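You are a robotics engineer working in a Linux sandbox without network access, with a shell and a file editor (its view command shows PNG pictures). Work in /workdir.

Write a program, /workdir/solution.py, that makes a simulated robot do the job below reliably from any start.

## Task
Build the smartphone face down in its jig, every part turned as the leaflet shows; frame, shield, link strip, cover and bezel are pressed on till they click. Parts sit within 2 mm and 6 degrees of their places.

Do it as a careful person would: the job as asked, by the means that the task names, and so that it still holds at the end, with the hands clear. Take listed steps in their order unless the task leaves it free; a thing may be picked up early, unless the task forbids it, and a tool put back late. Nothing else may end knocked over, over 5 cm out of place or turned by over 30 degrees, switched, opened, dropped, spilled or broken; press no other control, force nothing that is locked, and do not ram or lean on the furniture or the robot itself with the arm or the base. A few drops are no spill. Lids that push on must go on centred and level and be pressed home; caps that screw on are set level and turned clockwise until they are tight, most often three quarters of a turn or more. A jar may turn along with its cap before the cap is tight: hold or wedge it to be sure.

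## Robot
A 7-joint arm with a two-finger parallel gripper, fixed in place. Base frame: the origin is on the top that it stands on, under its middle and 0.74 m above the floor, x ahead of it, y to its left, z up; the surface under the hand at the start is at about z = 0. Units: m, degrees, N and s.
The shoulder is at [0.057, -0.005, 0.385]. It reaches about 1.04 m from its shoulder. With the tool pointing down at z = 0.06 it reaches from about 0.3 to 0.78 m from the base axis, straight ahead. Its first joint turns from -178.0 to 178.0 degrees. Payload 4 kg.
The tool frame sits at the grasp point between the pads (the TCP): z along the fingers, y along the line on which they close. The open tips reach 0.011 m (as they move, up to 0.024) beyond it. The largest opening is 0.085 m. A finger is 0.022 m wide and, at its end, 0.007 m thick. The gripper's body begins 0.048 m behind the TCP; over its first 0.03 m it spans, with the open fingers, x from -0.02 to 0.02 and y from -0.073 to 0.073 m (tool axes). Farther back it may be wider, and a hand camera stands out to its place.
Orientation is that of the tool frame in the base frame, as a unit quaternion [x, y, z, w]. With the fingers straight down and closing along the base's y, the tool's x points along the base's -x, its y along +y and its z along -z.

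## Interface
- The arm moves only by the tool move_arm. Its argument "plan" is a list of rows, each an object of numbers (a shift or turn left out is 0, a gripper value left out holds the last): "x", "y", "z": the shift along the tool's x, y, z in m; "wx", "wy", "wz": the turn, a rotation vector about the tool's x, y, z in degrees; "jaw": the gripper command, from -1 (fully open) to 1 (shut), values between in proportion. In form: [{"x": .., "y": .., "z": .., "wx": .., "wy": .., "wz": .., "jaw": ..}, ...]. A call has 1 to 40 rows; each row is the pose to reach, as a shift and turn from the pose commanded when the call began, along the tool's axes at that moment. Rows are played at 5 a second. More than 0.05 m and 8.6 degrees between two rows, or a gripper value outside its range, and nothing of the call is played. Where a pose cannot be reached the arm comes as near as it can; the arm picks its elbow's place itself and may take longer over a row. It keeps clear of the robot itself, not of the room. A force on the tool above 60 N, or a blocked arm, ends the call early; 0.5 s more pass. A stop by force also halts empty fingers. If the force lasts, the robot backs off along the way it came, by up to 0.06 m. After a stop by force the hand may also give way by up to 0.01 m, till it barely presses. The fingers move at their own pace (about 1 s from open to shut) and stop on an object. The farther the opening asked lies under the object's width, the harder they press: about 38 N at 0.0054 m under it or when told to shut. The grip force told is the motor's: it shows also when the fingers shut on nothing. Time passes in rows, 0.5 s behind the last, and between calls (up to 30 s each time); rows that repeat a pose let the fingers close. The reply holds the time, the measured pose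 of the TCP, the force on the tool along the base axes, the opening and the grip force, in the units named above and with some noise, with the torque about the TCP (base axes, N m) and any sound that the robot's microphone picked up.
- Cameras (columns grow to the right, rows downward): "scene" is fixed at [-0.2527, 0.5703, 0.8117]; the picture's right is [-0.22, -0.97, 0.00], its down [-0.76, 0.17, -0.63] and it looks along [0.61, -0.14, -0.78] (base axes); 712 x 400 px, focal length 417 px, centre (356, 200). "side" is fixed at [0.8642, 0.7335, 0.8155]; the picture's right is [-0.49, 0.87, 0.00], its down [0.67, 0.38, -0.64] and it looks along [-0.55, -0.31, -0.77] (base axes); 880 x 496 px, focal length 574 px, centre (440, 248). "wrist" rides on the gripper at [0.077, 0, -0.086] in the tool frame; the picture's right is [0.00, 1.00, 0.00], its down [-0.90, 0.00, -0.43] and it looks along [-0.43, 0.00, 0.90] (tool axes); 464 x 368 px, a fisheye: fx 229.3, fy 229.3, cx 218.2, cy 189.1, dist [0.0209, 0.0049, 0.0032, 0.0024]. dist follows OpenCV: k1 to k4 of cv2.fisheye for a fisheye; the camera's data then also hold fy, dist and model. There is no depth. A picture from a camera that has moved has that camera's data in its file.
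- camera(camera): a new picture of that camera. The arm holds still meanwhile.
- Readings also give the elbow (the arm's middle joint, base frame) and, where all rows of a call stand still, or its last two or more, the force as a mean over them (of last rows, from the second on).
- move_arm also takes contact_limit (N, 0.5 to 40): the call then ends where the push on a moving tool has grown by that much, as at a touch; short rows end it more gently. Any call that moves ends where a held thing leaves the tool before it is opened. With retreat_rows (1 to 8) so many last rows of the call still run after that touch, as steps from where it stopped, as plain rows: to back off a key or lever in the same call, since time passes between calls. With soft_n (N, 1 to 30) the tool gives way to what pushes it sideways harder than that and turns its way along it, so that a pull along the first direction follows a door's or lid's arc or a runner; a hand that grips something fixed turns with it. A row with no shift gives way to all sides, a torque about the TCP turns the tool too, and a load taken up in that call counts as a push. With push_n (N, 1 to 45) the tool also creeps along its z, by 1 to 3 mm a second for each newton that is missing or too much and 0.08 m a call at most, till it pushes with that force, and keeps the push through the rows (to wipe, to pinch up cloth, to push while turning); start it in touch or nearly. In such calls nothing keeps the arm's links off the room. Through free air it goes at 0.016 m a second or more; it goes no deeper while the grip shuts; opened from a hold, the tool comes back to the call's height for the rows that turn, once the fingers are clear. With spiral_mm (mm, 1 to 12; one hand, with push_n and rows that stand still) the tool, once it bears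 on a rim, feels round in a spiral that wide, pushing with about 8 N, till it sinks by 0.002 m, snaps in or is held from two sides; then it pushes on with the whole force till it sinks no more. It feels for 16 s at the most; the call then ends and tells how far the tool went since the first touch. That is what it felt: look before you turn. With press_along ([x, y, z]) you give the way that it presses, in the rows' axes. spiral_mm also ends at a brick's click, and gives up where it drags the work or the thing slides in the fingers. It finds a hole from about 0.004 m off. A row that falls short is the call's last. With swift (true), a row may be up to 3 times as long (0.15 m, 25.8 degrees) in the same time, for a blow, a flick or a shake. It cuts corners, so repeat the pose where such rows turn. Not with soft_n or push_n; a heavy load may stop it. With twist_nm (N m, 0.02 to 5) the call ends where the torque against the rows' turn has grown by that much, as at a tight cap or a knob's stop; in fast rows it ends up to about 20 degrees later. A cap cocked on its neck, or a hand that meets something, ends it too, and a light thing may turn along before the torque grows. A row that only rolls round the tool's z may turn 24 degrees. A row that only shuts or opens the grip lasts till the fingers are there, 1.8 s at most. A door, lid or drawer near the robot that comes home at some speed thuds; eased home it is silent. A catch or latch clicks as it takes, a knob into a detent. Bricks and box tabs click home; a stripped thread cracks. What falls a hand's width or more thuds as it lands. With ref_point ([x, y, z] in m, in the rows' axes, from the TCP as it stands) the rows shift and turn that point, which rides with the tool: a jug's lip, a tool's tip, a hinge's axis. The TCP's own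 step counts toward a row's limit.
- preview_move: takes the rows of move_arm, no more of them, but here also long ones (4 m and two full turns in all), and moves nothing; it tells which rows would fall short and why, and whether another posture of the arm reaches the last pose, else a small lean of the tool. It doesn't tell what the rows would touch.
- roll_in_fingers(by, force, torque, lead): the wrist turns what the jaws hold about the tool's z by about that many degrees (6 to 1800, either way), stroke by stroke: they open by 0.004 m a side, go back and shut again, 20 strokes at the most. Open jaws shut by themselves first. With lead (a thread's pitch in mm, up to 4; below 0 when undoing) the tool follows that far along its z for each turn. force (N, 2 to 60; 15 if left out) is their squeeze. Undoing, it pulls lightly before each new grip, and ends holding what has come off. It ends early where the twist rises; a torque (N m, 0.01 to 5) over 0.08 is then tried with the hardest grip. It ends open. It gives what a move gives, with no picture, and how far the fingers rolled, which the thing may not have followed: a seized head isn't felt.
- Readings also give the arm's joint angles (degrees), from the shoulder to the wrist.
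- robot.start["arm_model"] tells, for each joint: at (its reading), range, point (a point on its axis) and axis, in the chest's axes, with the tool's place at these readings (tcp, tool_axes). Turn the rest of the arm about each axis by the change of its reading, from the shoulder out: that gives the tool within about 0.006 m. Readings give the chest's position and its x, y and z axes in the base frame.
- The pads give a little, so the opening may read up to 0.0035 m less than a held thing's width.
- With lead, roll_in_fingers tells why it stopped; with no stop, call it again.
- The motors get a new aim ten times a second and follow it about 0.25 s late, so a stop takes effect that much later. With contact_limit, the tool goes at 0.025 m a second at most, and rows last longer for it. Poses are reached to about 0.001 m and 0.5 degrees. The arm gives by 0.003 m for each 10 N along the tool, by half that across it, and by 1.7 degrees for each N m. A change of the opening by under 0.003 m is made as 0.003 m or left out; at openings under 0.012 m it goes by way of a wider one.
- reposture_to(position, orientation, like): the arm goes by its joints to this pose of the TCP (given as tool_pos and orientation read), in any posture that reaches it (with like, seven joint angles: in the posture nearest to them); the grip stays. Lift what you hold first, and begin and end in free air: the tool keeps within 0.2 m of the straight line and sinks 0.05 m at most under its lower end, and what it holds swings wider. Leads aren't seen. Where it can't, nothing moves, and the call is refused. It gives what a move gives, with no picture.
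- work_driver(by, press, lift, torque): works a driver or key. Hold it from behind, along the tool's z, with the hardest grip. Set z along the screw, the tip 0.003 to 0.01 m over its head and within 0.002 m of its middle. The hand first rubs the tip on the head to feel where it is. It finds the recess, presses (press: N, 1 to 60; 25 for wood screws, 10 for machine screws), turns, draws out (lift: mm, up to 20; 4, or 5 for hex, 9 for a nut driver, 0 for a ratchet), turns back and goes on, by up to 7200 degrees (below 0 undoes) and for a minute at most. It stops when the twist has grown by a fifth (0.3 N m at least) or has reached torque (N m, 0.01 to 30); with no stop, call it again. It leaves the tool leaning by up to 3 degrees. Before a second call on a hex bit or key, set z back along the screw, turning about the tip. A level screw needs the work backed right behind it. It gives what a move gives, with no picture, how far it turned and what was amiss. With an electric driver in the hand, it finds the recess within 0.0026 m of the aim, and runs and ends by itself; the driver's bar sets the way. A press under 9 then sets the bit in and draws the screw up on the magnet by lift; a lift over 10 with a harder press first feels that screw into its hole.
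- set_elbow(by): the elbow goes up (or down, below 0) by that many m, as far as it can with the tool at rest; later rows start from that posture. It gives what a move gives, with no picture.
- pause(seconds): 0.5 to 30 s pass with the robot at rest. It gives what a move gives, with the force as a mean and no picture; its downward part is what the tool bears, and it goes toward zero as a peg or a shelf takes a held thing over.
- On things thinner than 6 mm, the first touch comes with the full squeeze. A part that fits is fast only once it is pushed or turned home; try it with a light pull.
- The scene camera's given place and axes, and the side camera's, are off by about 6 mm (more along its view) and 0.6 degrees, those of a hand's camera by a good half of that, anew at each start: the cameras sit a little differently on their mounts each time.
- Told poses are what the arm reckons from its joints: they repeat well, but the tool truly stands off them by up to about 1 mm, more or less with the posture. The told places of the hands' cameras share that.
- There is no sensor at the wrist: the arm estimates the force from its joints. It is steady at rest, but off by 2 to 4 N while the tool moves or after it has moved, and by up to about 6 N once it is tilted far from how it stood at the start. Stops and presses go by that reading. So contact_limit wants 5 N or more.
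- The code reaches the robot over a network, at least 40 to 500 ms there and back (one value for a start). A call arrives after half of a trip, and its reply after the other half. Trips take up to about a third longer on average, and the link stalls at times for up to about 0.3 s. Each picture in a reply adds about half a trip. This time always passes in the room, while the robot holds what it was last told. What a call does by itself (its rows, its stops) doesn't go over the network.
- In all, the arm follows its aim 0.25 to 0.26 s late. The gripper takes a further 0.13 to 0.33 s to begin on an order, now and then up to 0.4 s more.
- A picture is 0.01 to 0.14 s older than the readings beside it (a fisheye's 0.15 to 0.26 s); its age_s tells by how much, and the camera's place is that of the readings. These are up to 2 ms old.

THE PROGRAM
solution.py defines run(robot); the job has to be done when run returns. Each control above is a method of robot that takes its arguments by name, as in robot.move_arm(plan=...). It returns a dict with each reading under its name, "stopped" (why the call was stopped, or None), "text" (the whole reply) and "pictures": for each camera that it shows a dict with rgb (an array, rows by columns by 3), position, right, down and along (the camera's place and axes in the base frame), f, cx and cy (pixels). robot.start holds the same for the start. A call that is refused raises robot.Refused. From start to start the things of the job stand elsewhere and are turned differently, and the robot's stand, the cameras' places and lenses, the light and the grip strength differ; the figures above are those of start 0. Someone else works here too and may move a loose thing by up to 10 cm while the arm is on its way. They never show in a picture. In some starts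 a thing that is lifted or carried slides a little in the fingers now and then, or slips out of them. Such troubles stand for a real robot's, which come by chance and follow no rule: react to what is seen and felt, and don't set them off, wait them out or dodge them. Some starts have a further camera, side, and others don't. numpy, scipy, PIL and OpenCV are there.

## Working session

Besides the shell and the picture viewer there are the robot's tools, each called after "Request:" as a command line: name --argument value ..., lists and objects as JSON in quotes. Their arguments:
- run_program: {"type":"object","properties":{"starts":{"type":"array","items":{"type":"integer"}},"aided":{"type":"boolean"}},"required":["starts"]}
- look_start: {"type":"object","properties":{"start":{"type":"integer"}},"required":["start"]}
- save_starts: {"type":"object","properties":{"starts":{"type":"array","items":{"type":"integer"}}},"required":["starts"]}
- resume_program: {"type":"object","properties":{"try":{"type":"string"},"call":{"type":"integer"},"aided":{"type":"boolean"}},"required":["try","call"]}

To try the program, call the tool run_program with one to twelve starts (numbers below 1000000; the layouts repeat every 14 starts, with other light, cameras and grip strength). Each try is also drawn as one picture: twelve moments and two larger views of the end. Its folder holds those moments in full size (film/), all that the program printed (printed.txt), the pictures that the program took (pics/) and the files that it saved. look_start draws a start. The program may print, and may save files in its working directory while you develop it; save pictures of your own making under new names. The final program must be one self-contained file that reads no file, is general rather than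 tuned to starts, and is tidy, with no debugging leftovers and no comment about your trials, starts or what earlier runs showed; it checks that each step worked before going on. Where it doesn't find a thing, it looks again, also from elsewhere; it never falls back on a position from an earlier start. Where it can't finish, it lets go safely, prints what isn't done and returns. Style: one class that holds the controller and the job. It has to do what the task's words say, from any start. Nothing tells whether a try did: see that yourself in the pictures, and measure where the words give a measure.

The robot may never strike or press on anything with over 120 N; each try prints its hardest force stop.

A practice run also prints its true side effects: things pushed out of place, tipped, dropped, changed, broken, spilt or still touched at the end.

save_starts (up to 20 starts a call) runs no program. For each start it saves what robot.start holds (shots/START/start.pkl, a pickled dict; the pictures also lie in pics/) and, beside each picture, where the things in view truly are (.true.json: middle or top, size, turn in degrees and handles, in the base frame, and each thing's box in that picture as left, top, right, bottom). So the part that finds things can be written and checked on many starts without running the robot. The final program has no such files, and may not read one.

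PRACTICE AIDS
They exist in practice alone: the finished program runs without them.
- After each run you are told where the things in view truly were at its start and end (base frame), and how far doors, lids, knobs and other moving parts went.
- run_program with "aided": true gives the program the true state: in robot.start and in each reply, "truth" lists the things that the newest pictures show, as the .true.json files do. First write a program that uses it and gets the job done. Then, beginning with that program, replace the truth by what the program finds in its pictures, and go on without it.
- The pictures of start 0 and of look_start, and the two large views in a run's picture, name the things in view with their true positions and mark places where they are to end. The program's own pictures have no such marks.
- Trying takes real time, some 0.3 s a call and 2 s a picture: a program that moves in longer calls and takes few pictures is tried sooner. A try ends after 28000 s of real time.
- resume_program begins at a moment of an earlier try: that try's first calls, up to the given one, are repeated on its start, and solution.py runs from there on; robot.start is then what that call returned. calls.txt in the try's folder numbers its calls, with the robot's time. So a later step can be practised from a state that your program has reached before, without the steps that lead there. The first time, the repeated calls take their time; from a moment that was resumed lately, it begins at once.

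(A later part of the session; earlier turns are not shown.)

```bash
cd /workdir && cat src/60_job.py
```

```text
    # ------------------------------------------------------------------ carrying parts

    def last_look(self, name, views):
        """The pose of the part under the hand. It must be where the earlier views showed it, as far as it is in sight."""
        noted, view = self.poses[name], self.picture()
        bodies = self.occluders(name, noted)
        edges = self.apply(noted, self.models[name]['points'])
        if self.hidden(edges, self.eye_of(view)[:3, 3], bodies + [view['hand']], 2 * MM).mean() > .8:
            return noted
        pose, share = self.fit(name, noted, [view], (4, 4, .02, .05, .05, 4), (6, 4, 3, 2, 2), bodies)
        self.log('last look', fmt(np.linalg.inv(noted) @ pose), share)
        faded = self.colour_score(name, noted, [view], bodies) < .3 * self.colour_score(name, noted, views, bodies)
        if faded or share < .3 or np.linalg.norm((pose - noted)[:3, 3]) > 3 * MM:
            raise Trouble(f'the {name} is no longer where it was')
        self.place(name, pose)
        return pose

    def take(self, name, plan, views):
        """Grips a part as planned and lifts it."""
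        self.log('PLAN', name, fmt(self.poses[name]), 'hold', fmt(plan['hold'] @ FACE_DOWN), *(f'{k} {plan[k]:.4f}' for k in ('cost', 'width', 'bite')))
        width = plan['width']
        self.open_to(width + PLAY)
        self.travel(self.poses[name] @ plan['hold'])
        pose = self.last_look(name, views)
        tool = self.shifted(pose @ plan['hold'], (0, 0, -np.clip(2.4 * MM - 2 * plan['bite'], 0, 1.2 * MM)))
        self.glide(self.shifted(tool, .008 * pose[:3, 2]), step=.012)
        self.glide(tool, step=2 * MM, rest=3, contact_limit=7)
        if not self.reply['stopped']:
            self.settle(tool, .5 * MM, 1)
        self.log('at grip', fmt(np.linalg.inv(tool) @ self.tool))
        self.open_to(width - SQUEEZE)
        if self.reply['gripper_force'] < 5:
            self.open_to(width + RELEASE)
            self.open_to(width - SQUEEZE - MM)
        self.log('closed', fmt(np.linalg.inv(tool) @ self.tool), self.width, self.reply['gripper_force'], self.force)
        if abs(self.width - width) > 2 * MM or self.reply['gripper_force'] < 2.5:
            self.open_to(width + PLAY)
            raise Trouble(f'the fingers missed the {name}')
        self.held, self.held_width = name, self.width
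        self.grip = self.squared(np.linalg.inv(self.tool) @ pose)
        self.glide(self.shifted(self.aim, (0, 0, .008)), step=.003)
        self.rise()

    def squared(self, grip):
        """A part's pose in the hand once the pads have centred it and laid its sides flat against them."""
        middle = self.pose((0, 0, self.models[self.held]['shape'][0, 5] / 2))
        grip = grip @ middle
        axis = grip[:3, np.argmax(abs(grip[1, :2]))]
        grip[:3, :3] = self.pose(turn=np.cross(axis * np.sign(axis[1]), (0, 1, 0)))[:3, :3] @ grip[:3, :3]
        grip[1, 3] = 0
        return grip @ np.linalg.inv(middle)

    def track_held(self, view):
        """Corrects the held part's pose in the hand from a picture, also after it has slid or swung in the fingers."""
        name = self.held
        crosswise = abs(self.grip[1, 0]) > .7
        spread = (.4, 3, .3, 3, .5, 1) if crosswise else (3, .4, .3, .5, 3, 1)
        tip = self.pose((0, 0, self.tip_reach(self.width)))
        fits = []
        for swing, slide in itertools.product((0, -10, 10), (0, -4, 4)):
            start = self.tool @ tip @ self.pose((slide * MM, 0, 0), (0, swing * DEG, 0)) @ np.linalg.inv(tip) @ self.grip
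            riders = [self.boxes_of(other, start @ np.linalg.inv(self.poses[name]) @ self.poses[other])
                      for other in self.fitted if self.rests_on(other, name)]
            pose, share = self.fit(name, start, [view], spread, (5, 4, 3, 2, 2), riders)
            fits.append((share / (1.3 if swing or slide else 1), pose))
            if fits[0][0] > .5:
                break
        share, pose = max(fits, key=lambda entry: entry[0])
        self.log('   grip', fmt(np.linalg.inv(self.poses[name]) @ pose), round(share, 2), len(fits))
        if share > .2:
            self.grip = np.linalg.inv(self.tool) @ pose
            self.place(name, pose)

    def rub(self, centre, radius):
        """Moves the tool once round a small level circle and back to its centre."""
        circle = [(radius * np.cos(angle), radius * np.sin(angle), 0) for angle in np.linspace(0, 2.25 * np.pi, 10)]
        self.follow([self.shifted(centre, shift) for shift in circle] + [centre] * 2)

    def set_in(self, name):
        """Carries the held part to its seat, lines it up by sight, lowers it and lets go."""
        rim = -self.headroom(self.underside(name, self.seat_of(name), 2 * MM), name).min()
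        rim = max(rim, CATCH) if name == 'link strip' else rim
        self.travel(self.seat_of(name) @ np.linalg.inv(self.grip))
        for height in (rim + .003, rim + .0015):
            view = self.picture()
            self.track_held(view)
            if self.track_phone([view]) < .3:
                self.find_phone()
                self.travel(self.seat_of(name) @ np.linalg.inv(self.grip))
                self.track_phone([self.picture()])
            tool = self.seat_of(name) @ np.linalg.inv(self.grip)
            drop = max(0, -self.headroom(self.apply(tool, self.finger_points(self.width, RELEASE, half=.0105)), name).min())
            if drop > 5 * MM:
                raise Trouble(f'the {name} has shifted in the fingers')
            self.glide(self.shifted(tool, (0, 0, max(height, drop + MM))), step=.008, rest=2)
        floor = max(drop, HOVER if name in CLICKING else 0)
        self.log('above', 'rim', round(rim / MM, 1), 'drop', round(drop / MM, 1), fmt(np.linalg.inv(self.seat_of(name)) @ self.poses[name]))
        self.settle(self.shifted(tool, (0, 0, max(rim, floor) + .6 * MM)), .3 * MM, 4)
        for radius in (1.1 * MM, 1.8 * MM, 2.5 * MM, None):
            self.glide(self.at_height(self.aim, tool[2, 3] + floor - .8 * MM), step=.7 * MM, rest=3, contact_limit=6)
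            self.log('down', fmt(np.linalg.inv(self.seat_of(name)) @ self.poses[name]), self.force)
            sunk = self.tool[2, 3] < tool[2, 3] + floor + min(1.3 * MM, (rim - floor) / 2)
            if sunk or radius is None or rim < floor + .8 * MM:
                break
            self.rub(self.at_height(tool, self.tool[2, 3] - 1.2 * MM), radius)
            self.glide(self.shifted(self.tool, (0, 0, -.5 * MM)))
        self.release()
        self.place(name, self.seat_of(name))

    def release(self):
        self.held = None
        self.open_to(self.held_width + RELEASE)
        self.glide(self.shifted(self.aim, (0, 0, .008)), step=.003)
        self.rise()

    def set_down(self, spot=None):
        """Puts the held part down gently, on a spot or else right where it is."""
        name = self.held
        if spot is not None:
            self.travel(spot @ np.linalg.inv(self.grip))
            if self.upright(name) and spot[2, 2] > .9:
                self.track_held(self.picture())
            self.glide(self.lifted(spot @ np.linalg.inv(self.grip)))
        points = np.r_[self.underside(name, self.poses[name]), self.apply(self.poses[name], self.corners_of(name)),
                       self.apply(self.tool, self.finger_points(self.width, RELEASE))]
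        fall = self.headroom(points, name).min()
        self.glide(self.shifted(self.aim, (0, 0, min(0, .005 - fall))), step=.008)
        self.glide(self.shifted(self.aim, (0, 0, -.001 - min(fall, .005))), step=MM, rest=2, contact_limit=6)
        self.log('set down', name, fmt(self.poses[name]), round(fall / MM, 1))
        self.release()
        self.let_lie(name)

    def let_go(self):
        """Leaves the hand empty and raised."""
        if self.held:
            name = self.held
            spots = (spot for spot in self.free_spots(name) if self.held and self.reaches(spot @ np.linalg.inv(self.grip)))
            for spot in itertools.islice(spots, 4):
                with contextlib.suppress(Trouble):
                    self.set_down(spot)
        with contextlib.suppress(Trouble):
            if self.held:
                self.set_down()
        with contextlib.suppress(Trouble):
            self.rise()

    # ------------------------------------------------------------------ pushing parts

    def touch_pose(self, name, opening, move):
        """A pose of the tool with its tips on the middle of a part's top, from which it can make a move."""
        pose, model = self.poses[name], self.models[name]
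        height = model['shape'][self.top_plate(model, np.zeros((1, 2)))[0], 5] if name == 'cover' else model['size'][2]
        top = self.pose(self.apply(pose, np.array([0, 0, height])), (0, 0, self.yaw_of(pose)))
        turns = np.arange(0, 360, 15 if opening else 90) * DEG
        options = []
        for turn, pitch in itertools.product(turns, np.array([0, -10, 10, -20, 20, -30, 30, -40, 40, -50, 50]) * DEG):
            tool = top @ self.hold_pose(opening, turn, 0, pitch)
            crowding = max(0, MM - self.headroom(self.apply(tool, self.finger_points(opening, 0)), name).min())
            stretch = max(np.linalg.norm(self.wrist_of(end)) for end in (tool, move @ tool))
            spin = abs(self.spin_of(tool) - self.joints[6])
            options.append((3 * abs(pitch) + 500 * crowding + 60 * max(0, stretch - .7) + .1 * spin, tool))
        for _, tool in sorted(options, key=lambda option: option[0]):
            if all(self.reaches(end) for end in (tool, self.lifted(tool), move @ tool)):
                return tool
        raise OutOfReach(f'the {name} is out of reach')

    def slide(self, name, goal, beyond=0.0, wiggle=0.0):
        """Slides a part toward a pose with the finger tips resting on its top. They go some way beyond, as they slip."""
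        pose = self.poses[name]
        self.shoved.append((name, goal))
        shift = (goal - pose)[:3, 3] * (1, 1, 0)
        shift *= 1.2 + beyond / max(np.linalg.norm(shift), .5 * MM)
        turn = 1.2 * self.yaw_of(goal @ np.linalg.inv(pose))
        count = 4 + int(max(np.linalg.norm(shift) / (2.5 * MM), abs(turn) / (2.5 * DEG)))
        moves = [self.pose(pose[:3, 3] + share * shift, (0, 0, share * turn)) @ self.pose(-pose[:3, 3])
                 for share in np.linspace(0, 1, min(count, 40))]
        opening = max(0, min(.04, self.models[name]['size'][:2].min() - .026))
        self.open_to(opening)
        tool = self.touch_pose(name, opening, moves[-1])
        self.log('SLIDE', name, np.round(shift / MM, 1), round(turn / DEG), fmt(tool @ FACE_DOWN))
        self.travel(tool)
        self.glide(self.shifted(tool, (0, 0, .005)), step=.008)
        self.glide(self.shifted(tool, (0, 0, -.005)), step=.5 * MM, contact_limit=5)
        tool = self.at_height(tool, self.tool[2, 3] - 1.5 * MM)
        self.follow([move @ tool for move in moves])
        self.log('slid', fmt(np.linalg.inv(self.aim) @ self.tool), self.force)
        if wiggle:
            self.rub(self.aim, wiggle)
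        self.glide(self.shifted(self.aim, (0, 0, .008)), step=.003)
        self.rise()
        self.place(name, goal)

    def push(self, name, goal, start, finish):
        """Pushes one end of a long part sideways, so that it turns toward a pose."""
        self.log('PUSH', name, fmt(self.poses[name]), '->', fmt(goal), fmt(start @ FACE_DOWN))
        self.shoved.append((name, goal))
        self.open_to(PUSH_OPENING)
        self.travel(start)
        self.glide(self.shifted(start, (0, 0, .012)), step=.008)
        self.glide(start, step=1.5 * MM, rest=2, contact_limit=7)
        if not self.reply['stopped']:
            self.glide(finish, step=2 * MM, rest=2, contact_limit=12)
            self.place(name, goal)
            self.glide(self.shifted(self.aim, .15 * (start - finish)[:3, 3]))
        self.glide(self.shifted(self.aim, -.012 * start[:3, 2]), step=.004)
        self.rise()

    def press(self, name, force):
        """Presses on the middle of a part with the shut fingers."""
        self.open_to(0)
        tool = self.touch_pose(name, 0, np.eye(4))
        self.travel(tool)
        self.glide(self.shifted(tool, (0, 0, .004)), step=.008)
        self.glide(self.shifted(tool, (0, 0, -.004 - force / 2000)), step=.6 * MM, contact_limit=force)
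        self.log('pressed', name, fmt(np.linalg.inv(tool) @ self.tool), self.force)
        self.glide(self.shifted(self.aim, (0, 0, .008)), step=.002)
        self.rise()

    def press_strip(self, force):
        """Presses on the link strip with one finger while the other, on the shield, keeps the main board from tipping."""
        ends = self.apply(self.poses['main board'], np.array([(-10, 6, 7.5), (-3, -41, 7.5)]) * MM)
        way = ends[1] - ends[0]
        opening = np.linalg.norm(way) - .007
        self.open_to(opening)
        middle = self.pose(ends.mean(0), (0, 0, np.arctan2(way[1], way[0])))
        tools = [middle @ self.hold_pose(opening, turn) for turn in (-np.pi / 2, np.pi / 2)]
        tool = min(tools, key=lambda tool: abs(self.spin_of(tool)) + 10 * (not self.reaches(tool)))
        self.travel(tool)
        self.glide(self.shifted(tool, (0, 0, .003)), step=.008, rest=2)
        snaps, drift = self.snaps, np.zeros(3)
        for depth in np.arange(0, 40, 2) * MM:
            self.glide(self.shifted(tool, drift - (0, 0, depth)), step=1.5 * MM, rest=3)
            error = (tool - self.tool)[:3, 3]
            drift += np.clip(.5 * error * (1, 1, 0), -MM, MM)
            if self.snaps > snaps or self.force[2] > force or error[2] > .009 or self.reply['stopped']:
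                break
        self.log('pressed strip', round(depth / MM), np.round(error / MM, 1), self.force, self.snaps - snaps)
        self.glide(self.shifted(tool, (0, 0, .004)), step=3 * MM)
        self.rise()

    # ------------------------------------------------------------------ the job

    def carry(self, name, plan, views):
        """Carries a part to its seat or to the spot that the plan names. The hold counts as failed till that is done."""
        self.failed_holds[name].append(plan['hold'])
        self.take(name, plan, views)
        if 'spot' in plan:
            self.set_down(plan['spot'])
        else:
            self.set_in(name)
        self.failed_holds[name].clear()

    def move(self, name, plan, views):
        """Carries a part as planned; or slides or pushes it, where it is hard to take."""
        pose, shove = self.poses[name], None
        hardness = self.awkwardness(name, pose) if not plan or plan['cost'] > AWKWARD else 0
        if not plan or hardness > AWKWARD and sum(other == name for other, _ in self.shoved) < 6:
            shove = self.plan_shove(name)
        self.log('carry', name, plan and round(plan['cost'], 1), 'hardness', round(hardness, 1), 'shove', shove and round(shove[0], 1))
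        if shove and (not plan or shove[0] < hardness - 1.5):
            shove[1]()
        elif plan:
            self.carry(name, plan, views)
        else:
            raise Trouble(f'the fingers find no room at the {name}')

    def in_the_way(self, name):
        """The loose parts that lie on a part or on the phone."""
        return [other for other in self.lying_on(name) + self.lying_on('jig') if other != name]

    def bring(self, name, views):
        """Sets a part on its seat, or else does one thing that makes way for that."""
        for other in self.in_the_way(name)[:1]:
            views = self.locate(other)
            if other in self.in_the_way(name):
                self.move(other, self.plan_detour(other), views)
            return
        if self.upright(name):
            plan = self.plan_grip(name, self.poses[name], self.seat_of(name))
            if not plan or plan['cost'] > AWKWARD:
                plan = min(filter(None, (plan, self.plan_detour(name))), key=lambda option: option['cost'], default=None)
        else:
            near_phone = (abs(self.gap(self.poses['jig'], self.poses[name])[0]) < (.07, .1, 1)).all()
            cramped = near_phone != (len(self.failed_holds[name]) % 4 > 1)
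            plan = cramped and self.plan_detour(name) or self.plan_righting(name) or self.plan_detour(name)
        self.move(name, plan, views)

    def sits_well(self, name, views, hovering, slack):
        """Whether a part lies on its seat, or just over it before it clicks, and not on a wall beside it.
        A small part may hide the wall of its pocket from the side, so it is also seen from straight above.
        """
        base = self.seats[name][0]
        pocketed = base == 'frame' and self.is_small(name)
        if pocketed:
            views = views + [self.look_at(self.top_of(name, self.poses[name]), .135, slant=0)]
        aside, turned, lowest, highest = self.misfit(name, views)
        if pocketed and aside + (highest - lowest) / 2 > 1.9 * MM * slack or base == 'main board' and lowest < -3 * MM:
            return False
        return (aside < (1.2 if hovering else 1.5) * MM * slack and turned < (2.2 if hovering else 3.5) * DEG * slack
                and aside + highest < 3.3 * MM * slack + HOVER * hovering)

    def mend(self, name, views, attempt):
        """Sets a part in anew, or nudges it toward its seat, more firmly with each attempt."""
        if self.in_the_way(name):
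            return self.bring(name, views)
        turned = abs(self.yaw_of(np.linalg.inv(self.seat_of(name)) @ self.poses[name]))
        if turned > 15 * DEG or attempt % 3 == 2 or self.seats[name][0] in ('main board', 'battery'):
            plan = self.plan_grip(name, self.poses[name], self.seat_of(name))
            if plan:
                return self.carry(name, plan, views)
        walled = self.seats[name][0] not in ('main board', 'battery')
        self.slide(name, self.seat_of(name), min(1 + 2 * attempt, 6) * MM * walled, 1.2 * MM * walled)

    def check_board(self):
        """Finds the main board anew, as nothing holds it on the battery, and lays it back there if it has slid far."""
        views = self.locate('main board')
        self.place('main board', self.level(self.poses['main board']))
        self.track_phone(views)
        shift, turn = self.gap(self.seat_of('main board'), self.poses['main board'])
        self.log('BOARD', np.round(shift / MM, 1), np.round(turn / DEG, 1))
        if np.linalg.norm(shift) > 5 * MM or np.linalg.norm(turn) > 8 * DEG:
            self.install('main board')

    def install(self, name):
        """Works on a part till it is on its seat and, if it is one that clicks, has been heard to."""
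        self.fitted.discard(name)
        base, snaps, presses, mends = self.seats[name][0], self.snaps, 0, 0
        for _ in range(26):
            try:
                self.open_to(.085)
                for other in sorted(self.astray - {name}):
                    self.locate(other)
                waiting = name in CLICKING and self.snaps == snaps
                if base == 'main board':
                    if not waiting:
                        self.place(name, self.seat_of(name))
                        break
                    self.check_board()
                views = self.locate(name)
                slack = 1.7 if self.snaps > snaps or base == 'battery' else 1 + max(0, mends - 3) / 5
                if not self.upright(name) or self.distance_to_seat(name, self.poses[name]) > .006:
                    self.bring(name, views)
                elif not self.sits_well(name, views, waiting, slack):
                    self.log('MEND', name, mends)
                    mends += 1
                    self.mend(name, views, mends - 1)
                elif waiting:
                    presses += 1
                    if presses % 4 == 0:
                        self.mend(name, views, 2)
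                    elif name == 'link strip':
                        self.press_strip(min(52, 43 + 3 * presses))
                    else:
                        self.press(name, min(40, 25 + 5 * presses))
                else:
                    break
            except Trouble as trouble:
                print(f'{trouble}; trying again')
                self.let_go()
        else:
            raise Stuck(f'the {name} could not be put in its place')
        self.place(name, self.level(self.poses[name]))
        self.fitted.add(name)

    def check_inside(self):
        """Looks over the parts in the frame before they are covered, and sees to any that has come off its seat."""
        doubtful = []
        with contextlib.suppress(Trouble):
            views = [self.look_at(self.poses['frame'][:3, 3], .15, side) for side in (-17, 17)]
            self.track_phone(views)
            for name in [name for name in PARTS if self.seats[name][0] == 'frame' and name in self.fitted]:
                rating, pose = self.rate(name, self.poses[name], views, (2, 2, 1, 3, 3, 5), (4, 3, 2, 2))
                self.log('CHECK', name, round(rating, 2), fmt(np.linalg.inv(self.seat_of(name)) @ pose))
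                if rating < .36 or self.distance_to_seat(name, pose) > 1.7 * MM:
                    doubtful.append(name)
        for name in doubtful:
            self.install(name)

    def prepare(self):
        """Gets to know the bench."""
        for attempt in range(3):
            try:
                self.calibrate(self.find_jig())
                break
            except Trouble:
                if attempt == 2:
                    raise
        self.survey()
        self.find_leaflet()
        self.find_trays()
        self.take_stock()

    def build(self):
        """Does the whole job, and leaves the hand empty and clear of it."""
        try:
            self.prepare()
            for name, base, place in STEPS:
                self.log('=====', name)
                if name == 'cover':
                    self.check_inside()
                self.seats[name] = base, place
                self.install(name)
            print('the phone is built')
        except (Trouble, Stuck) as trouble:
            print(f'{trouble}; not done: {", ".join(name for name in PARTS if name not in self.fitted)}')
        self.let_go()
        with contextlib.suppress(Trouble):
            self.open_to(.085)
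            self.climb(.12)
```

Request:
run_program --starts '[196,197,198,199,200,201,202,203,204,205,206,207]'

```text
start 196: the program ran to its end; ended at 1053 s after 869 calls; force stops 0; side effects: none; picture: runs/051_start196/film.png
truly, at the start (base frame, m): display panel middle [0.196, 0.511, 0.007], turned -97.0 degrees; black loudspeaker middle [0.11, 0.375, 0.014], turned 180.0 degrees; blue charging board middle [0.056, 0.375, 0.013], turned 180.0 degrees; vibration motor middle [0.06, 0.437, 0.014], turned 180.0 degrees; green main board middle [0.105, 0.313, 0.014], turned 180.0 degrees; white earpiece middle [0.208, 0.437, 0.014], turned 180.0 degrees; gold camera middle [0.158, 0.437, 0.014], turned 180.0 degrees; silver camera middle [0.11, 0.437, 0.015], turned 180.0 degrees; flat phone battery middle [0.395, 0.505, 0.002], turned -87.0 degrees; phone frame middle [0.586, 0.417, 0.014], turned 108.0 degrees; copper shield middle [0.032, 0.313, 0.012], turned 180.0 degrees; orange link strip middle [-0.008, 0.403, 0.012], turned 180.0 degrees; teal phone cover middle [0.668, 0.354, 0.009], turned -176.0 degrees; camera bezel middle [0.18, 0.389, 0.013], turned 180.0 degrees; phone jig middle [0.34, 0.355, 0.013], turned 180.0 degrees; blue parts tray middle [0.576, 0.348, 0.006], turned -176.0 degrees
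truly, at the end (base frame, m): display panel middle [0.34, 0.355, 0.022], turned 180.0 degrees; black loudspeaker middle [0.359, 0.406, 0.028], turned -180.0 degrees; blue charging board middle [0.339, 0.406, 0.028], turned -180.0 degrees; vibration motor middle [0.32, 0.406, 0.028], turned -180.0 degrees; green main board middle [0.341, 0.325, 0.029], turned -180.0 degrees; white earpiece middle [0.356, 0.303, 0.028], turned -180.0 degrees; gold camera middle [0.337, 0.302, 0.029], turned -180.0 degrees; silver camera middle [0.321, 0.303, 0.029], turned -180.0 degrees; flat phone battery middle [0.34, 0.368, 0.028], turned -180.0 degrees; phone frame middle [0.34, 0.355, 0.025], turned -180.0 degrees; copper shield middle [0.356, 0.325, 0.032], turned 178.0 degrees; orange link strip middle [0.339, 0.368, 0.032], turned -180.0 degrees; teal phone cover middle [0.34, 0.355, 0.031], turned -180.0 degrees; camera bezel middle [0.33, 0.303, 0.037], turned 180.0 degrees; phone jig middle [0.34, 0.355, 0.013], turned -180.0 degrees; smartphone leaflet middle [0.384, 0.065, 0.133], turned -166.0 degrees
solution.py:357: RuntimeWarning: divide by zero encountered in divide
  return np.stack([(red - green) / mean, ((red + green) / 2 - blue) / mean], -1) * .7
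the phone is built

start 197: the program ran to its end; ended at 1146 s after 744 calls; force stops 0; side effects: none; picture: runs/051_start197/film.png
truly, at the start (base frame, m): display panel middle [0.569, 0.312, 0.013], turned 28.0 degrees; black loudspeaker middle [0.21, 0.325, 0.014], turned -180.0 degrees; blue charging board middle [0.156, 0.325, 0.013], turned -180.0 degrees; vibration motor middle [0.16, 0.387, 0.014], turned -180.0 degrees; green main board middle [0.205, 0.263, 0.014], turned -180.0 degrees; white earpiece middle [0.308, 0.387, 0.014], turned -180.0 degrees; gold camera middle [0.258, 0.387, 0.014], turned -180.0 degrees; silver camera middle [0.21, 0.387, 0.015], turned -180.0 degrees; flat phone battery middle [0.116, 0.445, 0.01], turned -111.0 degrees; phone frame middle [0.754, 0.4, 0.016], turned -25.0 degrees; copper shield middle [0.132, 0.263, 0.012], turned -180.0 degrees; orange link strip middle [0.092, 0.353, 0.012], turned -180.0 degrees; teal phone cover middle [0.779, 0.384, 0.009], turned -177.0 degrees; camera bezel middle [0.28, 0.339, 0.013], turned -180.0 degrees; smartphone leaflet middle [0.493, 0.029, 0.133], turned 177.0 degrees; phone jig middle [0.44, 0.305, 0.013], turned 180.0 degrees
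truly, at the end (base frame, m): display panel middle [0.44, 0.305, 0.022], turned -180.0 degrees; black loudspeaker middle [0.21, 0.325, 0.014], turned -180.0 degrees; blue charging board middle [0.156, 0.325, 0.013], turned -180.0 degrees; vibration motor middle [0.16, 0.387, 0.014], turned -180.0 degrees; green main board middle [0.205, 0.263, 0.014], turned -180.0 degrees; white earpiece middle [0.308, 0.387, 0.014], turned -180.0 degrees; gold camera middle [0.258, 0.387, 0.014], turned -180.0 degrees; silver camera middle [0.21, 0.387, 0.015], turned -180.0 degrees; flat phone battery middle [0.116, 0.445, 0.01], turned -111.0 degrees; phone frame middle [0.661, 0.345, 0.013], turned -9.0 degrees; copper shield middle [0.132, 0.263, 0.012], turned -180.0 degrees; orange link strip middle [0.092, 0.353, 0.012], turned -180.0 degrees; teal phone cover middle [0.743, 0.362, 0.009], turned -177.0 degrees; camera bezel middle [0.28, 0.339, 0.013], turned -180.0 degrees; blue parts tray middle [0.687, 0.379, 0.006], turned -177.0 degrees; phone jig middle [0.44, 0.305, 0.013], turned 180.0 degrees
the battery is no longer where it was; trying again
the battery is no longer where it was; trying again
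the battery is no longer where it was; trying again
the battery is no longer where it was; trying again
the battery is no longer where it was; trying again
the battery is no longer where it was; trying again
the battery is no longer where it was; trying again
the battery is no longer where it was; trying again
the battery is no longer where it was; trying again
the battery is no longer where it was; trying again
the battery is no longer where it was; trying again
the battery is no longer where it was; trying again
the battery is no longer where it was; trying again
the battery is no longer where it was; trying again
the battery is no longer where it was; trying again
the battery is no longer where it was; trying again
the battery is no longer where it was; trying again
the battery is no longer where it was; trying again
the battery is no longer where it was; trying again
the battery is no longer where it was; trying again
the battery is no longer where it was; trying again
the frame could not be put in its place; not done: frame, motor, charging board, loudspeaker, silver camera, gold camera, earpiece, battery, main board, shield, link strip, cover, bezel

start 198: the program ran to its end; ended at 1496 s after 1008 calls; force stops 0; side effects: none; picture: runs/051_start198/film.png
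truly, at the start (base frame, m): display panel middle [0.704, -0.203, 0.013], turned 104.0 degrees; black loudspeaker middle [0.408, 0.052, 0.014], turned 140.0 degrees; blue charging board middle [0.366, 0.086, 0.013], turned 140.0 degrees; vibration motor middle [0.408, 0.131, 0.014], turned 140.0 degrees; green main board middle [0.364, 0.007, 0.014], turned 140.0 degrees; white earpiece middle [0.523, 0.037, 0.014], turned 140.0 degrees; gold camera middle [0.484, 0.069, 0.014], turned 140.0 degrees; silver camera middle [0.447, 0.1, 0.015], turned 140.0 degrees; flat phone battery middle [0.438, 0.217, 0.002], turned -156.0 degrees; phone frame middle [0.823, -0.282, 0.015], turned 149.0 degrees; copper shield middle [0.427, -0.025, 0.012], turned -165.0 degrees; orange link strip middle [0.334, 0.148, 0.012], turned 140.0 degrees; teal phone cover middle [0.856, -0.34, 0.009], turned 149.0 degrees; camera bezel middle [0.47, 0.018, 0.013], turned 140.0 degrees; smartphone leaflet middle [0.333, -0.254, 0.133], turned 133.0 degrees
truly, at the end (base frame, m): display panel middle [0.562, -0.131, 0.022], turned 135.0 degrees; black loudspeaker middle [0.612, -0.108, 0.028], turned 136.0 degrees; blue charging board middle [0.598, -0.094, 0.028], turned 135.0 degrees; vibration motor middle [0.584, -0.08, 0.028], turned 135.0 degrees; green main board middle [0.541, -0.152, 0.029], turned 135.0 degrees; white earpiece middle [0.536, -0.179, 0.028], turned 136.0 degrees; gold camera middle [0.523, -0.165, 0.029], turned 135.0 degrees; silver camera middle [0.512, -0.154, 0.029], turned 135.0 degrees; flat phone battery middle [0.572, -0.121, 0.028], turned 135.0 degrees; phone frame middle [0.562, -0.131, 0.025], turned 135.0 degrees; copper shield middle [0.552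, -0.163, 0.032], turned 134.0 degrees; orange link strip middle [0.571, -0.121, 0.032], turned 134.0 degrees; teal phone cover middle [0.562, -0.131, 0.031], turned 135.0 degrees; camera bezel middle [0.518, -0.16, 0.037], turned 135.0 degrees; phone jig middle [0.562, -0.131, 0.013], turned 135.0 degrees; smartphone leaflet middle [0.333, -0.254, 0.133], turned 133.0 degrees
the frame slipped out of the fingers; trying again
the phone is built

start 199: the program ran to its end; ended at 1580 s after 1107 calls; force stops 1, the hardest at 60 N; side effects: none; picture: runs/051_start199/film.png
truly, at the start (base frame, m): display panel middle [0.679, -0.176, 0.013], turned -79.0 degrees; black loudspeaker middle [0.343, 0.046, 0.014], turned 135.0 degrees; blue charging board middle [0.305, 0.084, 0.013], turned 135.0 degrees; vibration motor middle [0.351, 0.125, 0.014], turned 135.0 degrees; green main board middle [0.296, 0.006, 0.014], turned 135.0 degrees; white earpiece middle [0.456, 0.021, 0.014], turned 135.0 degrees; gold camera middle [0.421, 0.056, 0.014], turned 135.0 degrees; silver camera middle [0.387, 0.09, 0.015], turned 135.0 degrees; flat phone battery middle [0.558, 0.059, 0.002], turned 177.0 degrees; phone frame middle [0.762, -0.3, 0.016], turned 130.0 degrees; copper shield middle [0.345, -0.033, 0.01], turned -148.0 degrees; orange link strip middle [0.279, 0.149, 0.012], turned 135.0 degrees; teal phone cover middle [0.775, -0.336, 0.009], turned 148.0 degrees; camera bezel middle [0.402, 0.006, 0.013], turned 135.0 degrees; phone jig middle [0.491, -0.131, 0.013], turned 135.0 degrees; blue parts tray middle [0.697, -0.287, 0.006], turned 148.0 degrees
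truly, at the end (base frame, m): display panel middle [0.492, -0.131, 0.022], turned 135.0 degrees; black loudspeaker middle [0.542, -0.108, 0.028], turned 135.0 degrees; blue charging board middle [0.528, -0.094, 0.028], turned 135.0 degrees; vibration motor middle [0.514, -0.081, 0.028], turned 135.0 degrees; green main board middle [0.471, -0.152, 0.029], turned 135.0 degrees; white earpiece middle [0.467, -0.179, 0.028], turned 135.0 degrees; gold camera middle [0.453, -0.165, 0.029], turned 135.0 degrees; silver camera middle [0.442, -0.155, 0.029], turned 135.0 degrees; flat phone battery middle [0.502, -0.121, 0.028], turned 135.0 degrees; phone frame middle [0.492, -0.131, 0.025], turned 135.0 degrees; copper shield middle [0.482, -0.163, 0.032], turned 136.0 degrees; orange link strip middle [0.501, -0.121, 0.032], turned 135.0 degrees; teal phone cover middle [0.492, -0.131, 0.031], turned 135.0 degrees; camera bezel middle [0.448, -0.16, 0.037], turned 135.0 degrees; phone jig middle [0.491, -0.131, 0.013], turned 135.0 degrees; blue parts tray middle [0.697, -0.287, 0.006], turned 148.0 degrees
the shield slipped out of the fingers; trying again
the phone is built

start 200: the program ran to its end; ended at 1444 s after 857 calls; force stops 0; side effects: none; picture: runs/051_start200/film.png
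truly, at the start (base frame, m): display panel middle [0.765, -0.184, 0.009], turned -54.0 degrees; black loudspeaker middle [0.414, 0.046, 0.014], turned 135.0 degrees; blue charging board middle [0.375, 0.084, 0.013], turned 135.0 degrees; vibration motor middle [0.422, 0.125, 0.014], turned 135.0 degrees; green main board middle [0.366, 0.006, 0.014], turned 135.0 degrees; white earpiece middle [0.527, 0.021, 0.014], turned 135.0 degrees; gold camera middle [0.491, 0.056, 0.014], turned 135.0 degrees; silver camera middle [0.457, 0.09, 0.015], turned 135.0 degrees; flat phone battery middle [0.579, 0.072, 0.008], turned -175.0 degrees; phone frame middle [0.726, -0.366, 0.013], turned 101.0 degrees; copper shield middle [0.315, 0.057, 0.012], turned 135.0 degrees; orange link strip middle [0.35, 0.149, 0.012], turned 135.0 degrees; teal phone cover middle [0.809, -0.419, 0.009], turned 134.0 degrees; camera bezel middle [0.473, 0.007, 0.013], turned 135.0 degrees; smartphone leaflet middle [0.332, -0.275, 0.133], turned 143.0 degrees; phone jig middle [0.562, -0.131, 0.013], turned 135.0 degrees
truly, at the end (base frame, m): display panel middle [0.562, -0.131, 0.022], turned 135.0 degrees; black loudspeaker middle [0.612, -0.108, 0.028], turned 135.0 degrees; blue charging board middle [0.598, -0.094, 0.028], turned 135.0 degrees; vibration motor middle [0.585, -0.081, 0.028], turned 135.0 degrees; green main board middle [0.542, -0.152, 0.029], turned 135.0 degrees; white earpiece middle [0.537, -0.179, 0.028], turned 135.0 degrees; gold camera middle [0.523, -0.166, 0.029], turned 135.0 degrees; silver camera middle [0.512, -0.155, 0.029], turned 135.0 degrees; flat phone battery middle [0.572, -0.122, 0.028], turned 135.0 degrees; phone frame middle [0.562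, -0.131, 0.025], turned 135.0 degrees; copper shield middle [0.553, -0.163, 0.032], turned 136.0 degrees; orange link strip middle [0.571, -0.121, 0.031], turned 136.0 degrees; teal phone cover middle [0.562, -0.131, 0.031], turned 135.0 degrees; camera bezel middle [0.518, -0.16, 0.037], turned 135.0 degrees; phone jig middle [0.562, -0.131, 0.013], turned 135.0 degrees; smartphone leaflet middle [0.332, -0.275, 0.133], turned 143.0 degrees
the phone is built

start 201: the program ran to its end; ended at 1633 s after 1000 calls; force stops 0; side effects: none; picture: runs/051_start201/film.png
truly, at the start (base frame, m): display panel middle [0.869, -0.302, 0.015], turned -179.0 degrees; black loudspeaker middle [0.412, 0.051, 0.014], turned 137.0 degrees; blue charging board middle [0.372, 0.088, 0.013], turned 137.0 degrees; vibration motor middle [0.417, 0.131, 0.014], turned 137.0 degrees; green main board middle [0.366, 0.009, 0.014], turned 137.0 degrees; white earpiece middle [0.526, 0.03, 0.014], turned 137.0 degrees; gold camera middle [0.489, 0.064, 0.014], turned 137.0 degrees; silver camera middle [0.454, 0.097, 0.015], turned 137.0 degrees; flat phone battery middle [0.395, 0.232, 0.01], turned -79.0 degrees; phone frame middle [0.728, -0.204, 0.013], turned -57.0 degrees; copper shield middle [0.312, 0.059, 0.012], turned 137.0 degrees; orange link strip middle [0.344, 0.152, 0.012], turned 137.0 degrees; teal phone cover middle [0.853, -0.3, 0.009], turned 156.0 degrees; camera bezel middle [0.473, 0.014, 0.013], turned 137.0 degrees; blue parts tray middle [0.405, 0.058, 0.007], turned 137.0 degrees
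truly, at the end (base frame, m): display panel middle [0.562, -0.131, 0.022], turned 135.0 degrees; black loudspeaker middle [0.612, -0.108, 0.028], turned 135.0 degrees; blue charging board middle [0.598, -0.094, 0.028], turned 135.0 degrees; vibration motor middle [0.585, -0.081, 0.028], turned 135.0 degrees; green main board middle [0.541, -0.152, 0.029], turned 135.0 degrees; white earpiece middle [0.537, -0.179, 0.028], turned 136.0 degrees; gold camera middle [0.523, -0.165, 0.029], turned 135.0 degrees; silver camera middle [0.512, -0.155, 0.029], turned 135.0 degrees; flat phone battery middle [0.572, -0.122, 0.028], turned 135.0 degrees; phone frame middle [0.562, -0.131, 0.025], turned 135.0 degrees; copper shield middle [0.552, -0.163, 0.032], turned 134.0 degrees; orange link strip middle [0.571, -0.121, 0.031], turned 134.0 degrees; teal phone cover middle [0.562, -0.131, 0.031], turned 135.0 degrees; camera bezel middle [0.518, -0.16, 0.037], turned 135.0 degrees; phone jig middle [0.562, -0.131, 0.013], turned 135.0 degrees; smartphone leaflet middle [0.356, -0.304, 0.133], turned 147.0 degrees
the main board slipped out of the fingers; trying again
the phone is built

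start 202: the program ran to its end; ended at 1213 s after 901 calls; force stops 1, the hardest at 60 N; side effects: none; picture: runs/051_start202/film.png
truly, at the start (base frame, m): display panel middle [0.451, 0.46, 0.008], turned 61.0 degrees; black loudspeaker middle [0.151, 0.326, 0.014], turned 178.0 degrees; blue charging board middle [0.097, 0.327, 0.013], turned 178.0 degrees; vibration motor middle [0.103, 0.389, 0.014], turned 178.0 degrees; green main board middle [0.144, 0.264, 0.014], turned 178.0 degrees; white earpiece middle [0.251, 0.385, 0.014], turned 178.0 degrees; gold camera middle [0.201, 0.386, 0.014], turned 178.0 degrees; silver camera middle [0.153, 0.388, 0.015], turned 178.0 degrees; flat phone battery middle [0.347, 0.451, 0.002], turned 58.0 degrees; phone frame middle [0.599, 0.303, 0.013], turned 90.0 degrees; copper shield middle [0.203, 0.269, 0.009], turned 140.0 degrees; orange link strip middle [0.034, 0.357, 0.012], turned 178.0 degrees; teal phone cover middle [0.726, 0.336, 0.009], turned -178.0 degrees; camera bezel middle [0.221, 0.337, 0.013], turned 178.0 degrees; smartphone leaflet middle [0.391, 0.018, 0.133], turned 166.0 degrees; phone jig middle [0.39, 0.305, 0.013], turned 180.0 degrees
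truly, at the end (base frame, m): display panel middle [0.39, 0.305, 0.022], turned -180.0 degrees; black loudspeaker middle [0.409, 0.357, 0.028], turned 180.0 degrees; blue charging board middle [0.39, 0.357, 0.028], turned 180.0 degrees; vibration motor middle [0.371, 0.357, 0.028], turned -180.0 degrees; green main board middle [0.39, 0.276, 0.029], turned 180.0 degrees; white earpiece middle [0.406, 0.254, 0.028], turned -180.0 degrees; gold camera middle [0.387, 0.253, 0.029], turned 180.0 degrees; silver camera middle [0.372, 0.253, 0.029], turned -180.0 degrees; flat phone battery middle [0.39, 0.319, 0.028], turned 180.0 degrees; phone frame middle [0.39, 0.305, 0.025], turned 180.0 degrees; copper shield middle [0.406, 0.276, 0.032], turned 179.0 degrees; orange link strip middle [0.389, 0.319, 0.031], turned -179.0 degrees; teal phone cover middle [0.39, 0.305, 0.031], turned 180.0 degrees; camera bezel middle [0.38, 0.253, 0.037], turned -180.0 degrees; phone jig middle [0.39, 0.305, 0.013], turned 180.0 degrees; blue parts tray middle [0.634, 0.332, 0.006], turned -178.0 degrees
the fingers missed the link strip; trying again
the phone is built

start 203: the program ran to its end; ended at 1051 s after 898 calls; force stops 1, the hardest at 60 N; side effects: none; picture: runs/051_start203/film.png
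truly, at the start (base frame, m): display panel middle [0.582, 0.227, 0.013], turned 97.0 degrees; black loudspeaker middle [0.16, 0.325, 0.014], turned 180.0 degrees; blue charging board middle [0.106, 0.325, 0.013], turned 180.0 degrees; vibration motor middle [0.11, 0.387, 0.014], turned 180.0 degrees; green main board middle [0.155, 0.263, 0.014], turned 180.0 degrees; white earpiece middle [0.258, 0.387, 0.014], turned 180.0 degrees; gold camera middle [0.208, 0.387, 0.014], turned 180.0 degrees; silver camera middle [0.16, 0.387, 0.015], turned 180.0 degrees; flat phone battery middle [-0.017, 0.316, 0.01], turned 154.0 degrees; phone frame middle [0.669, 0.373, 0.014], turned -56.0 degrees; copper shield middle [0.082, 0.263, 0.012], turned 180.0 degrees; orange link strip middle [0.042, 0.353, 0.012], turned 180.0 degrees; teal phone cover middle [0.762, 0.343, 0.009], turned -172.0 degrees; camera bezel middle [0.23, 0.339, 0.013], turned 180.0 degrees; blue parts tray middle [0.15, 0.325, 0.007], turned 180.0 degrees; phone jig middle [0.39, 0.305, 0.013], turned 180.0 degrees
truly, at the end (base frame, m): display panel middle [0.39, 0.305, 0.022], turned 180.0 degrees; black loudspeaker middle [0.409, 0.356, 0.028], turned 180.0 degrees; blue charging board middle [0.389, 0.356, 0.028], turned 180.0 degrees; vibration motor middle [0.37, 0.356, 0.028], turned 180.0 degrees; green main board middle [0.39, 0.276, 0.029], turned -180.0 degrees; white earpiece middle [0.405, 0.253, 0.028], turned 180.0 degrees; gold camera middle [0.386, 0.253, 0.029], turned 180.0 degrees; silver camera middle [0.371, 0.253, 0.029], turned 180.0 degrees; flat phone battery middle [0.39, 0.319, 0.028], turned 180.0 degrees; phone frame middle [0.39, 0.305, 0.025], turned 180.0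 degrees; copper shield middle [0.405, 0.276, 0.032], turned 179.0 degrees; orange link strip middle [0.389, 0.318, 0.031], turned 180.0 degrees; teal phone cover middle [0.39, 0.305, 0.031], turned 180.0 degrees; camera bezel middle [0.379, 0.253, 0.037], turned 180.0 degrees; phone jig middle [0.39, 0.305, 0.013], turned -180.0 degrees; smartphone leaflet middle [0.423, 0.016, 0.133], turned 174.0 degrees
the display slipped out of the fingers; trying again
the phone is built

start 204: the program ran to its end; ended at 1263 s after 852 calls; force stops 1, the hardest at 60 N; side effects: none; picture: runs/051_start204/film.png
truly, at the start (base frame, m): display panel middle [0.681, 0.004, 0.011], turned -42.0 degrees; black loudspeaker middle [0.343, 0.188, 0.014], turned 135.0 degrees; blue charging board middle [0.305, 0.226, 0.013], turned 135.0 degrees; vibration motor middle [0.351, 0.267, 0.014], turned 135.0 degrees; green main board middle [0.296, 0.147, 0.014], turned 135.0 degrees; white earpiece middle [0.456, 0.162, 0.014], turned 135.0 degrees; gold camera middle [0.421, 0.197, 0.014], turned 135.0 degrees; silver camera middle [0.387, 0.231, 0.015], turned 135.0 degrees; flat phone battery middle [0.512, -0.136, 0.009], turned 44.0 degrees; phone frame middle [0.764, -0.132, 0.015], turned -40.0 degrees; copper shield middle [0.345, 0.113, 0.009], turned 38.0 degrees; orange link strip middle [0.279, 0.291, 0.012], turned 135.0 degrees; teal phone cover middle [0.762, -0.197, 0.009], turned 140.0 degrees; camera bezel middle [0.402, 0.148, 0.013], turned 135.0 degrees; smartphone leaflet middle [0.311, -0.219, 0.133], turned 123.0 degrees; blue parts tray middle [0.692, -0.138, 0.006], turned 140.0 degrees
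truly, at the end (base frame, m): display panel middle [0.491, 0.011, 0.022], turned 135.0 degrees; black loudspeaker middle [0.541, 0.034, 0.028], turned 135.0 degrees; blue charging board middle [0.527, 0.048, 0.028], turned 135.0 degrees; vibration motor middle [0.514, 0.061, 0.028], turned 135.0 degrees; green main board middle [0.47, -0.01, 0.029], turned 135.0 degrees; white earpiece middle [0.465, -0.037, 0.028], turned 135.0 degrees; gold camera middle [0.452, -0.024, 0.029], turned 135.0 degrees; silver camera middle [0.441, -0.013, 0.029], turned 135.0 degrees; flat phone battery middle [0.501, 0.02, 0.028], turned 135.0 degrees; phone frame middle [0.491, 0.011, 0.025], turned 135.0 degrees; copper shield middle [0.481, -0.021, 0.032], turned -47.0 degrees; orange link strip middle [0.5, 0.021, 0.032], turned 135.0 degrees; teal phone cover middle [0.491, 0.011, 0.031], turned 135.0 degrees; camera bezel middle [0.447, -0.019, 0.037], turned 135.0 degrees; phone jig middle [0.491, 0.011, 0.013], turned 135.0 degrees; smartphone leaflet middle [0.311, -0.219, 0.133], turned 123.0 degrees
the phone is built

start 205: the program ran to its end; ended at 1499 s after 1050 calls; force stops 0; side effects: none; picture: runs/051_start205/film.png
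truly, at the start (base frame, m): display panel middle [0.756, -0.29, 0.013], turned 27.0 degrees; black loudspeaker middle [0.272, 0.117, 0.014], turned 135.0 degrees; blue charging board middle [0.234, 0.155, 0.013], turned 135.0 degrees; vibration motor middle [0.281, 0.196, 0.014], turned 135.0 degrees; green main board middle [0.225, 0.076, 0.014], turned 135.0 degrees; white earpiece middle [0.385, 0.091, 0.014], turned 135.0 degrees; gold camera middle [0.35, 0.127, 0.014], turned 135.0 degrees; silver camera middle [0.316, 0.161, 0.015], turned 135.0 degrees; flat phone battery middle [0.445, 0.138, 0.002], turned 139.0 degrees; phone frame middle [0.553, -0.247, 0.013], turned -122.0 degrees; copper shield middle [0.286, 0.046, 0.01], turned 119.0 degrees; orange link strip middle [0.209, 0.22, 0.012], turned 135.0 degrees; teal phone cover middle [0.696, -0.282, 0.009], turned 140.0 degrees; camera bezel middle [0.332, 0.077, 0.013], turned 135.0 degrees; blue parts tray middle [0.265, 0.124, 0.007], turned 135.0 degrees; phone jig middle [0.421, -0.06, 0.013], turned 135.0 degrees
truly, at the end (base frame, m): display panel middle [0.421, -0.06, 0.022], turned 135.0 degrees; black loudspeaker middle [0.471, -0.037, 0.028], turned 135.0 degrees; blue charging board middle [0.457, -0.023, 0.028], turned 135.0 degrees; vibration motor middle [0.444, -0.01, 0.028], turned 135.0 degrees; green main board middle [0.401, -0.081, 0.029], turned 135.0 degrees; gold camera middle [0.383, -0.094, 0.029], turned 136.0 degrees; silver camera middle [0.371, -0.083, 0.029], turned 135.0 degrees; phone frame middle [0.421, -0.06, 0.025], turned 135.0 degrees; copper shield middle [0.411, -0.092, 0.032], turned 134.0 degrees; orange link strip middle [0.43, -0.05, 0.031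], turned 135.0 degrees; teal phone cover middle [0.421, -0.06, 0.031], turned 135.0 degrees; camera bezel middle [0.377, -0.089, 0.037], turned 135.0 degrees; phone jig middle [0.421, -0.06, 0.013], turned 135.0 degrees; blue parts tray middle [0.266, 0.124, 0.007], turned 135.0 degrees; smartphone leaflet middle [0.272, -0.27, 0.133], turned 127.0 degrees; blue parts tray middle [0.625, -0.223, 0.006], turned 140.0 degrees
the shield is no longer where it was; trying again
the phone is built

start 206: the program ran to its end; ended at 1082 s after 791 calls; force stops 0; side effects: none; picture: runs/051_start206/film.png
truly, at the start (base frame, m): display panel middle [0.639, -0.136, 0.013], turned 143.0 degrees; black loudspeaker middle [0.344, 0.13, 0.014], turned 134.0 degrees; blue charging board middle [0.306, 0.169, 0.013], turned 134.0 degrees; vibration motor middle [0.354, 0.209, 0.014], turned 134.0 degrees; green main board middle [0.295, 0.091, 0.014], turned 134.0 degrees; white earpiece middle [0.456, 0.102, 0.014], turned 134.0 degrees; gold camera middle [0.422, 0.138, 0.014], turned 134.0 degrees; silver camera middle [0.388, 0.173, 0.015], turned 134.0 degrees; flat phone battery middle [0.431, 0.043, 0.011], turned 23.0 degrees; phone frame middle [0.736, -0.198, 0.015], turned -114.0 degrees; copper shield middle [0.245, 0.143, 0.012], turned 134.0 degrees; orange link strip middle [0.282, 0.234, 0.012], turned 134.0 degrees; teal phone cover middle [0.787, -0.246, 0.009], turned 143.0 degrees; camera bezel middle [0.402, 0.089, 0.013], turned 134.0 degrees; phone jig middle [0.491, -0.06, 0.013], turned 135.0 degrees; blue parts tray middle [0.713, -0.191, 0.006], turned 143.0 degrees
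truly, at the end (base frame, m): display panel middle [0.491, -0.06, 0.022], turned 135.0 degrees; black loudspeaker middle [0.541, -0.037, 0.028], turned 136.0 degrees; blue charging board middle [0.527, -0.023, 0.028], turned 136.0 degrees; vibration motor middle [0.513, -0.009, 0.028], turned 135.0 degrees; green main board middle [0.471, -0.081, 0.029], turned 135.0 degrees; white earpiece middle [0.466, -0.108, 0.028], turned 135.0 degrees; gold camera middle [0.452, -0.095, 0.029], turned 135.0 degrees; silver camera middle [0.441, -0.083, 0.029], turned 135.0 degrees; flat phone battery middle [0.501, -0.05, 0.028], turned 135.0 degrees; phone frame middle [0.491, -0.06, 0.025], turned 135.0 degrees; copper shield middle [0.482, -0.092, 0.032], turned 135.0 degrees; orange link strip middle [0.5, -0.05, 0.032], turned 135.0 degrees; teal phone cover middle [0.491, -0.06, 0.031], turned 135.0 degrees; camera bezel middle [0.447, -0.089, 0.037], turned 135.0 degrees; phone jig middle [0.491, -0.06, 0.013], turned 135.0 degrees; smartphone leaflet middle [0.293, -0.248, 0.133], turned 125.0 degrees
the phone is built

start 207: the program ran to its end; ended at 1176 s after 854 calls; force stops 0; side effects: none; picture: runs/051_start207/film.png
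truly, at the start (base frame, m): display panel middle [0.556, -0.193, 0.013], turned -11.0 degrees; black loudspeaker middle [0.336, 0.136, 0.014], turned 131.0 degrees; blue charging board middle [0.301, 0.177, 0.013], turned 131.0 degrees; vibration motor middle [0.35, 0.215, 0.014], turned 131.0 degrees; green main board middle [0.286, 0.1, 0.014], turned 131.0 degrees; white earpiece middle [0.447, 0.103, 0.014], turned 131.0 degrees; gold camera middle [0.414, 0.141, 0.014], turned 131.0 degrees; silver camera middle [0.383, 0.177, 0.015], turned 131.0 degrees; flat phone battery middle [0.596, -0.094, 0.013], turned 124.0 degrees; phone frame middle [0.723, -0.199, 0.015], turned -45.0 degrees; copper shield middle [0.392, 0.123, 0.009], turned 34.0 degrees; orange link strip middle [0.28, 0.244, 0.012], turned 131.0 degrees; teal phone cover middle [0.782, -0.229, 0.009], turned 148.0 degrees; camera bezel middle [0.4, 0.1, 0.013], turned 128.0 degrees; phone jig middle [0.491, -0.06, 0.013], turned 135.0 degrees; blue parts tray middle [0.704, -0.181, 0.006], turned 148.0 degrees
truly, at the end (base frame, m): display panel middle [0.491, -0.06, 0.022], turned 135.0 degrees; black loudspeaker middle [0.541, -0.037, 0.028], turned 134.0 degrees; blue charging board middle [0.527, -0.023, 0.028], turned 135.0 degrees; vibration motor middle [0.514, -0.01, 0.028], turned 135.0 degrees; green main board middle [0.471, -0.081, 0.029], turned 135.0 degrees; white earpiece middle [0.466, -0.108, 0.028], turned 135.0 degrees; gold camera middle [0.452, -0.095, 0.029], turned 135.0 degrees; silver camera middle [0.441, -0.084, 0.029], turned 135.0 degrees; flat phone battery middle [0.501, -0.051, 0.028], turned 135.0 degrees; phone frame middle [0.491, -0.06, 0.025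], turned 135.0 degrees; copper shield middle [0.482, -0.092, 0.032], turned -45.0 degrees; orange link strip middle [0.5, -0.05, 0.031], turned 135.0 degrees; teal phone cover middle [0.491, -0.06, 0.031], turned 135.0 degrees; camera bezel middle [0.447, -0.089, 0.037], turned 135.0 degrees; phone jig middle [0.491, -0.06, 0.013], turned 135.0 degrees; smartphone leaflet middle [0.315, -0.253, 0.133], turned 132.0 degrees
looking for the battery
looking for the shield
looking for the bezel
the phone is built
```

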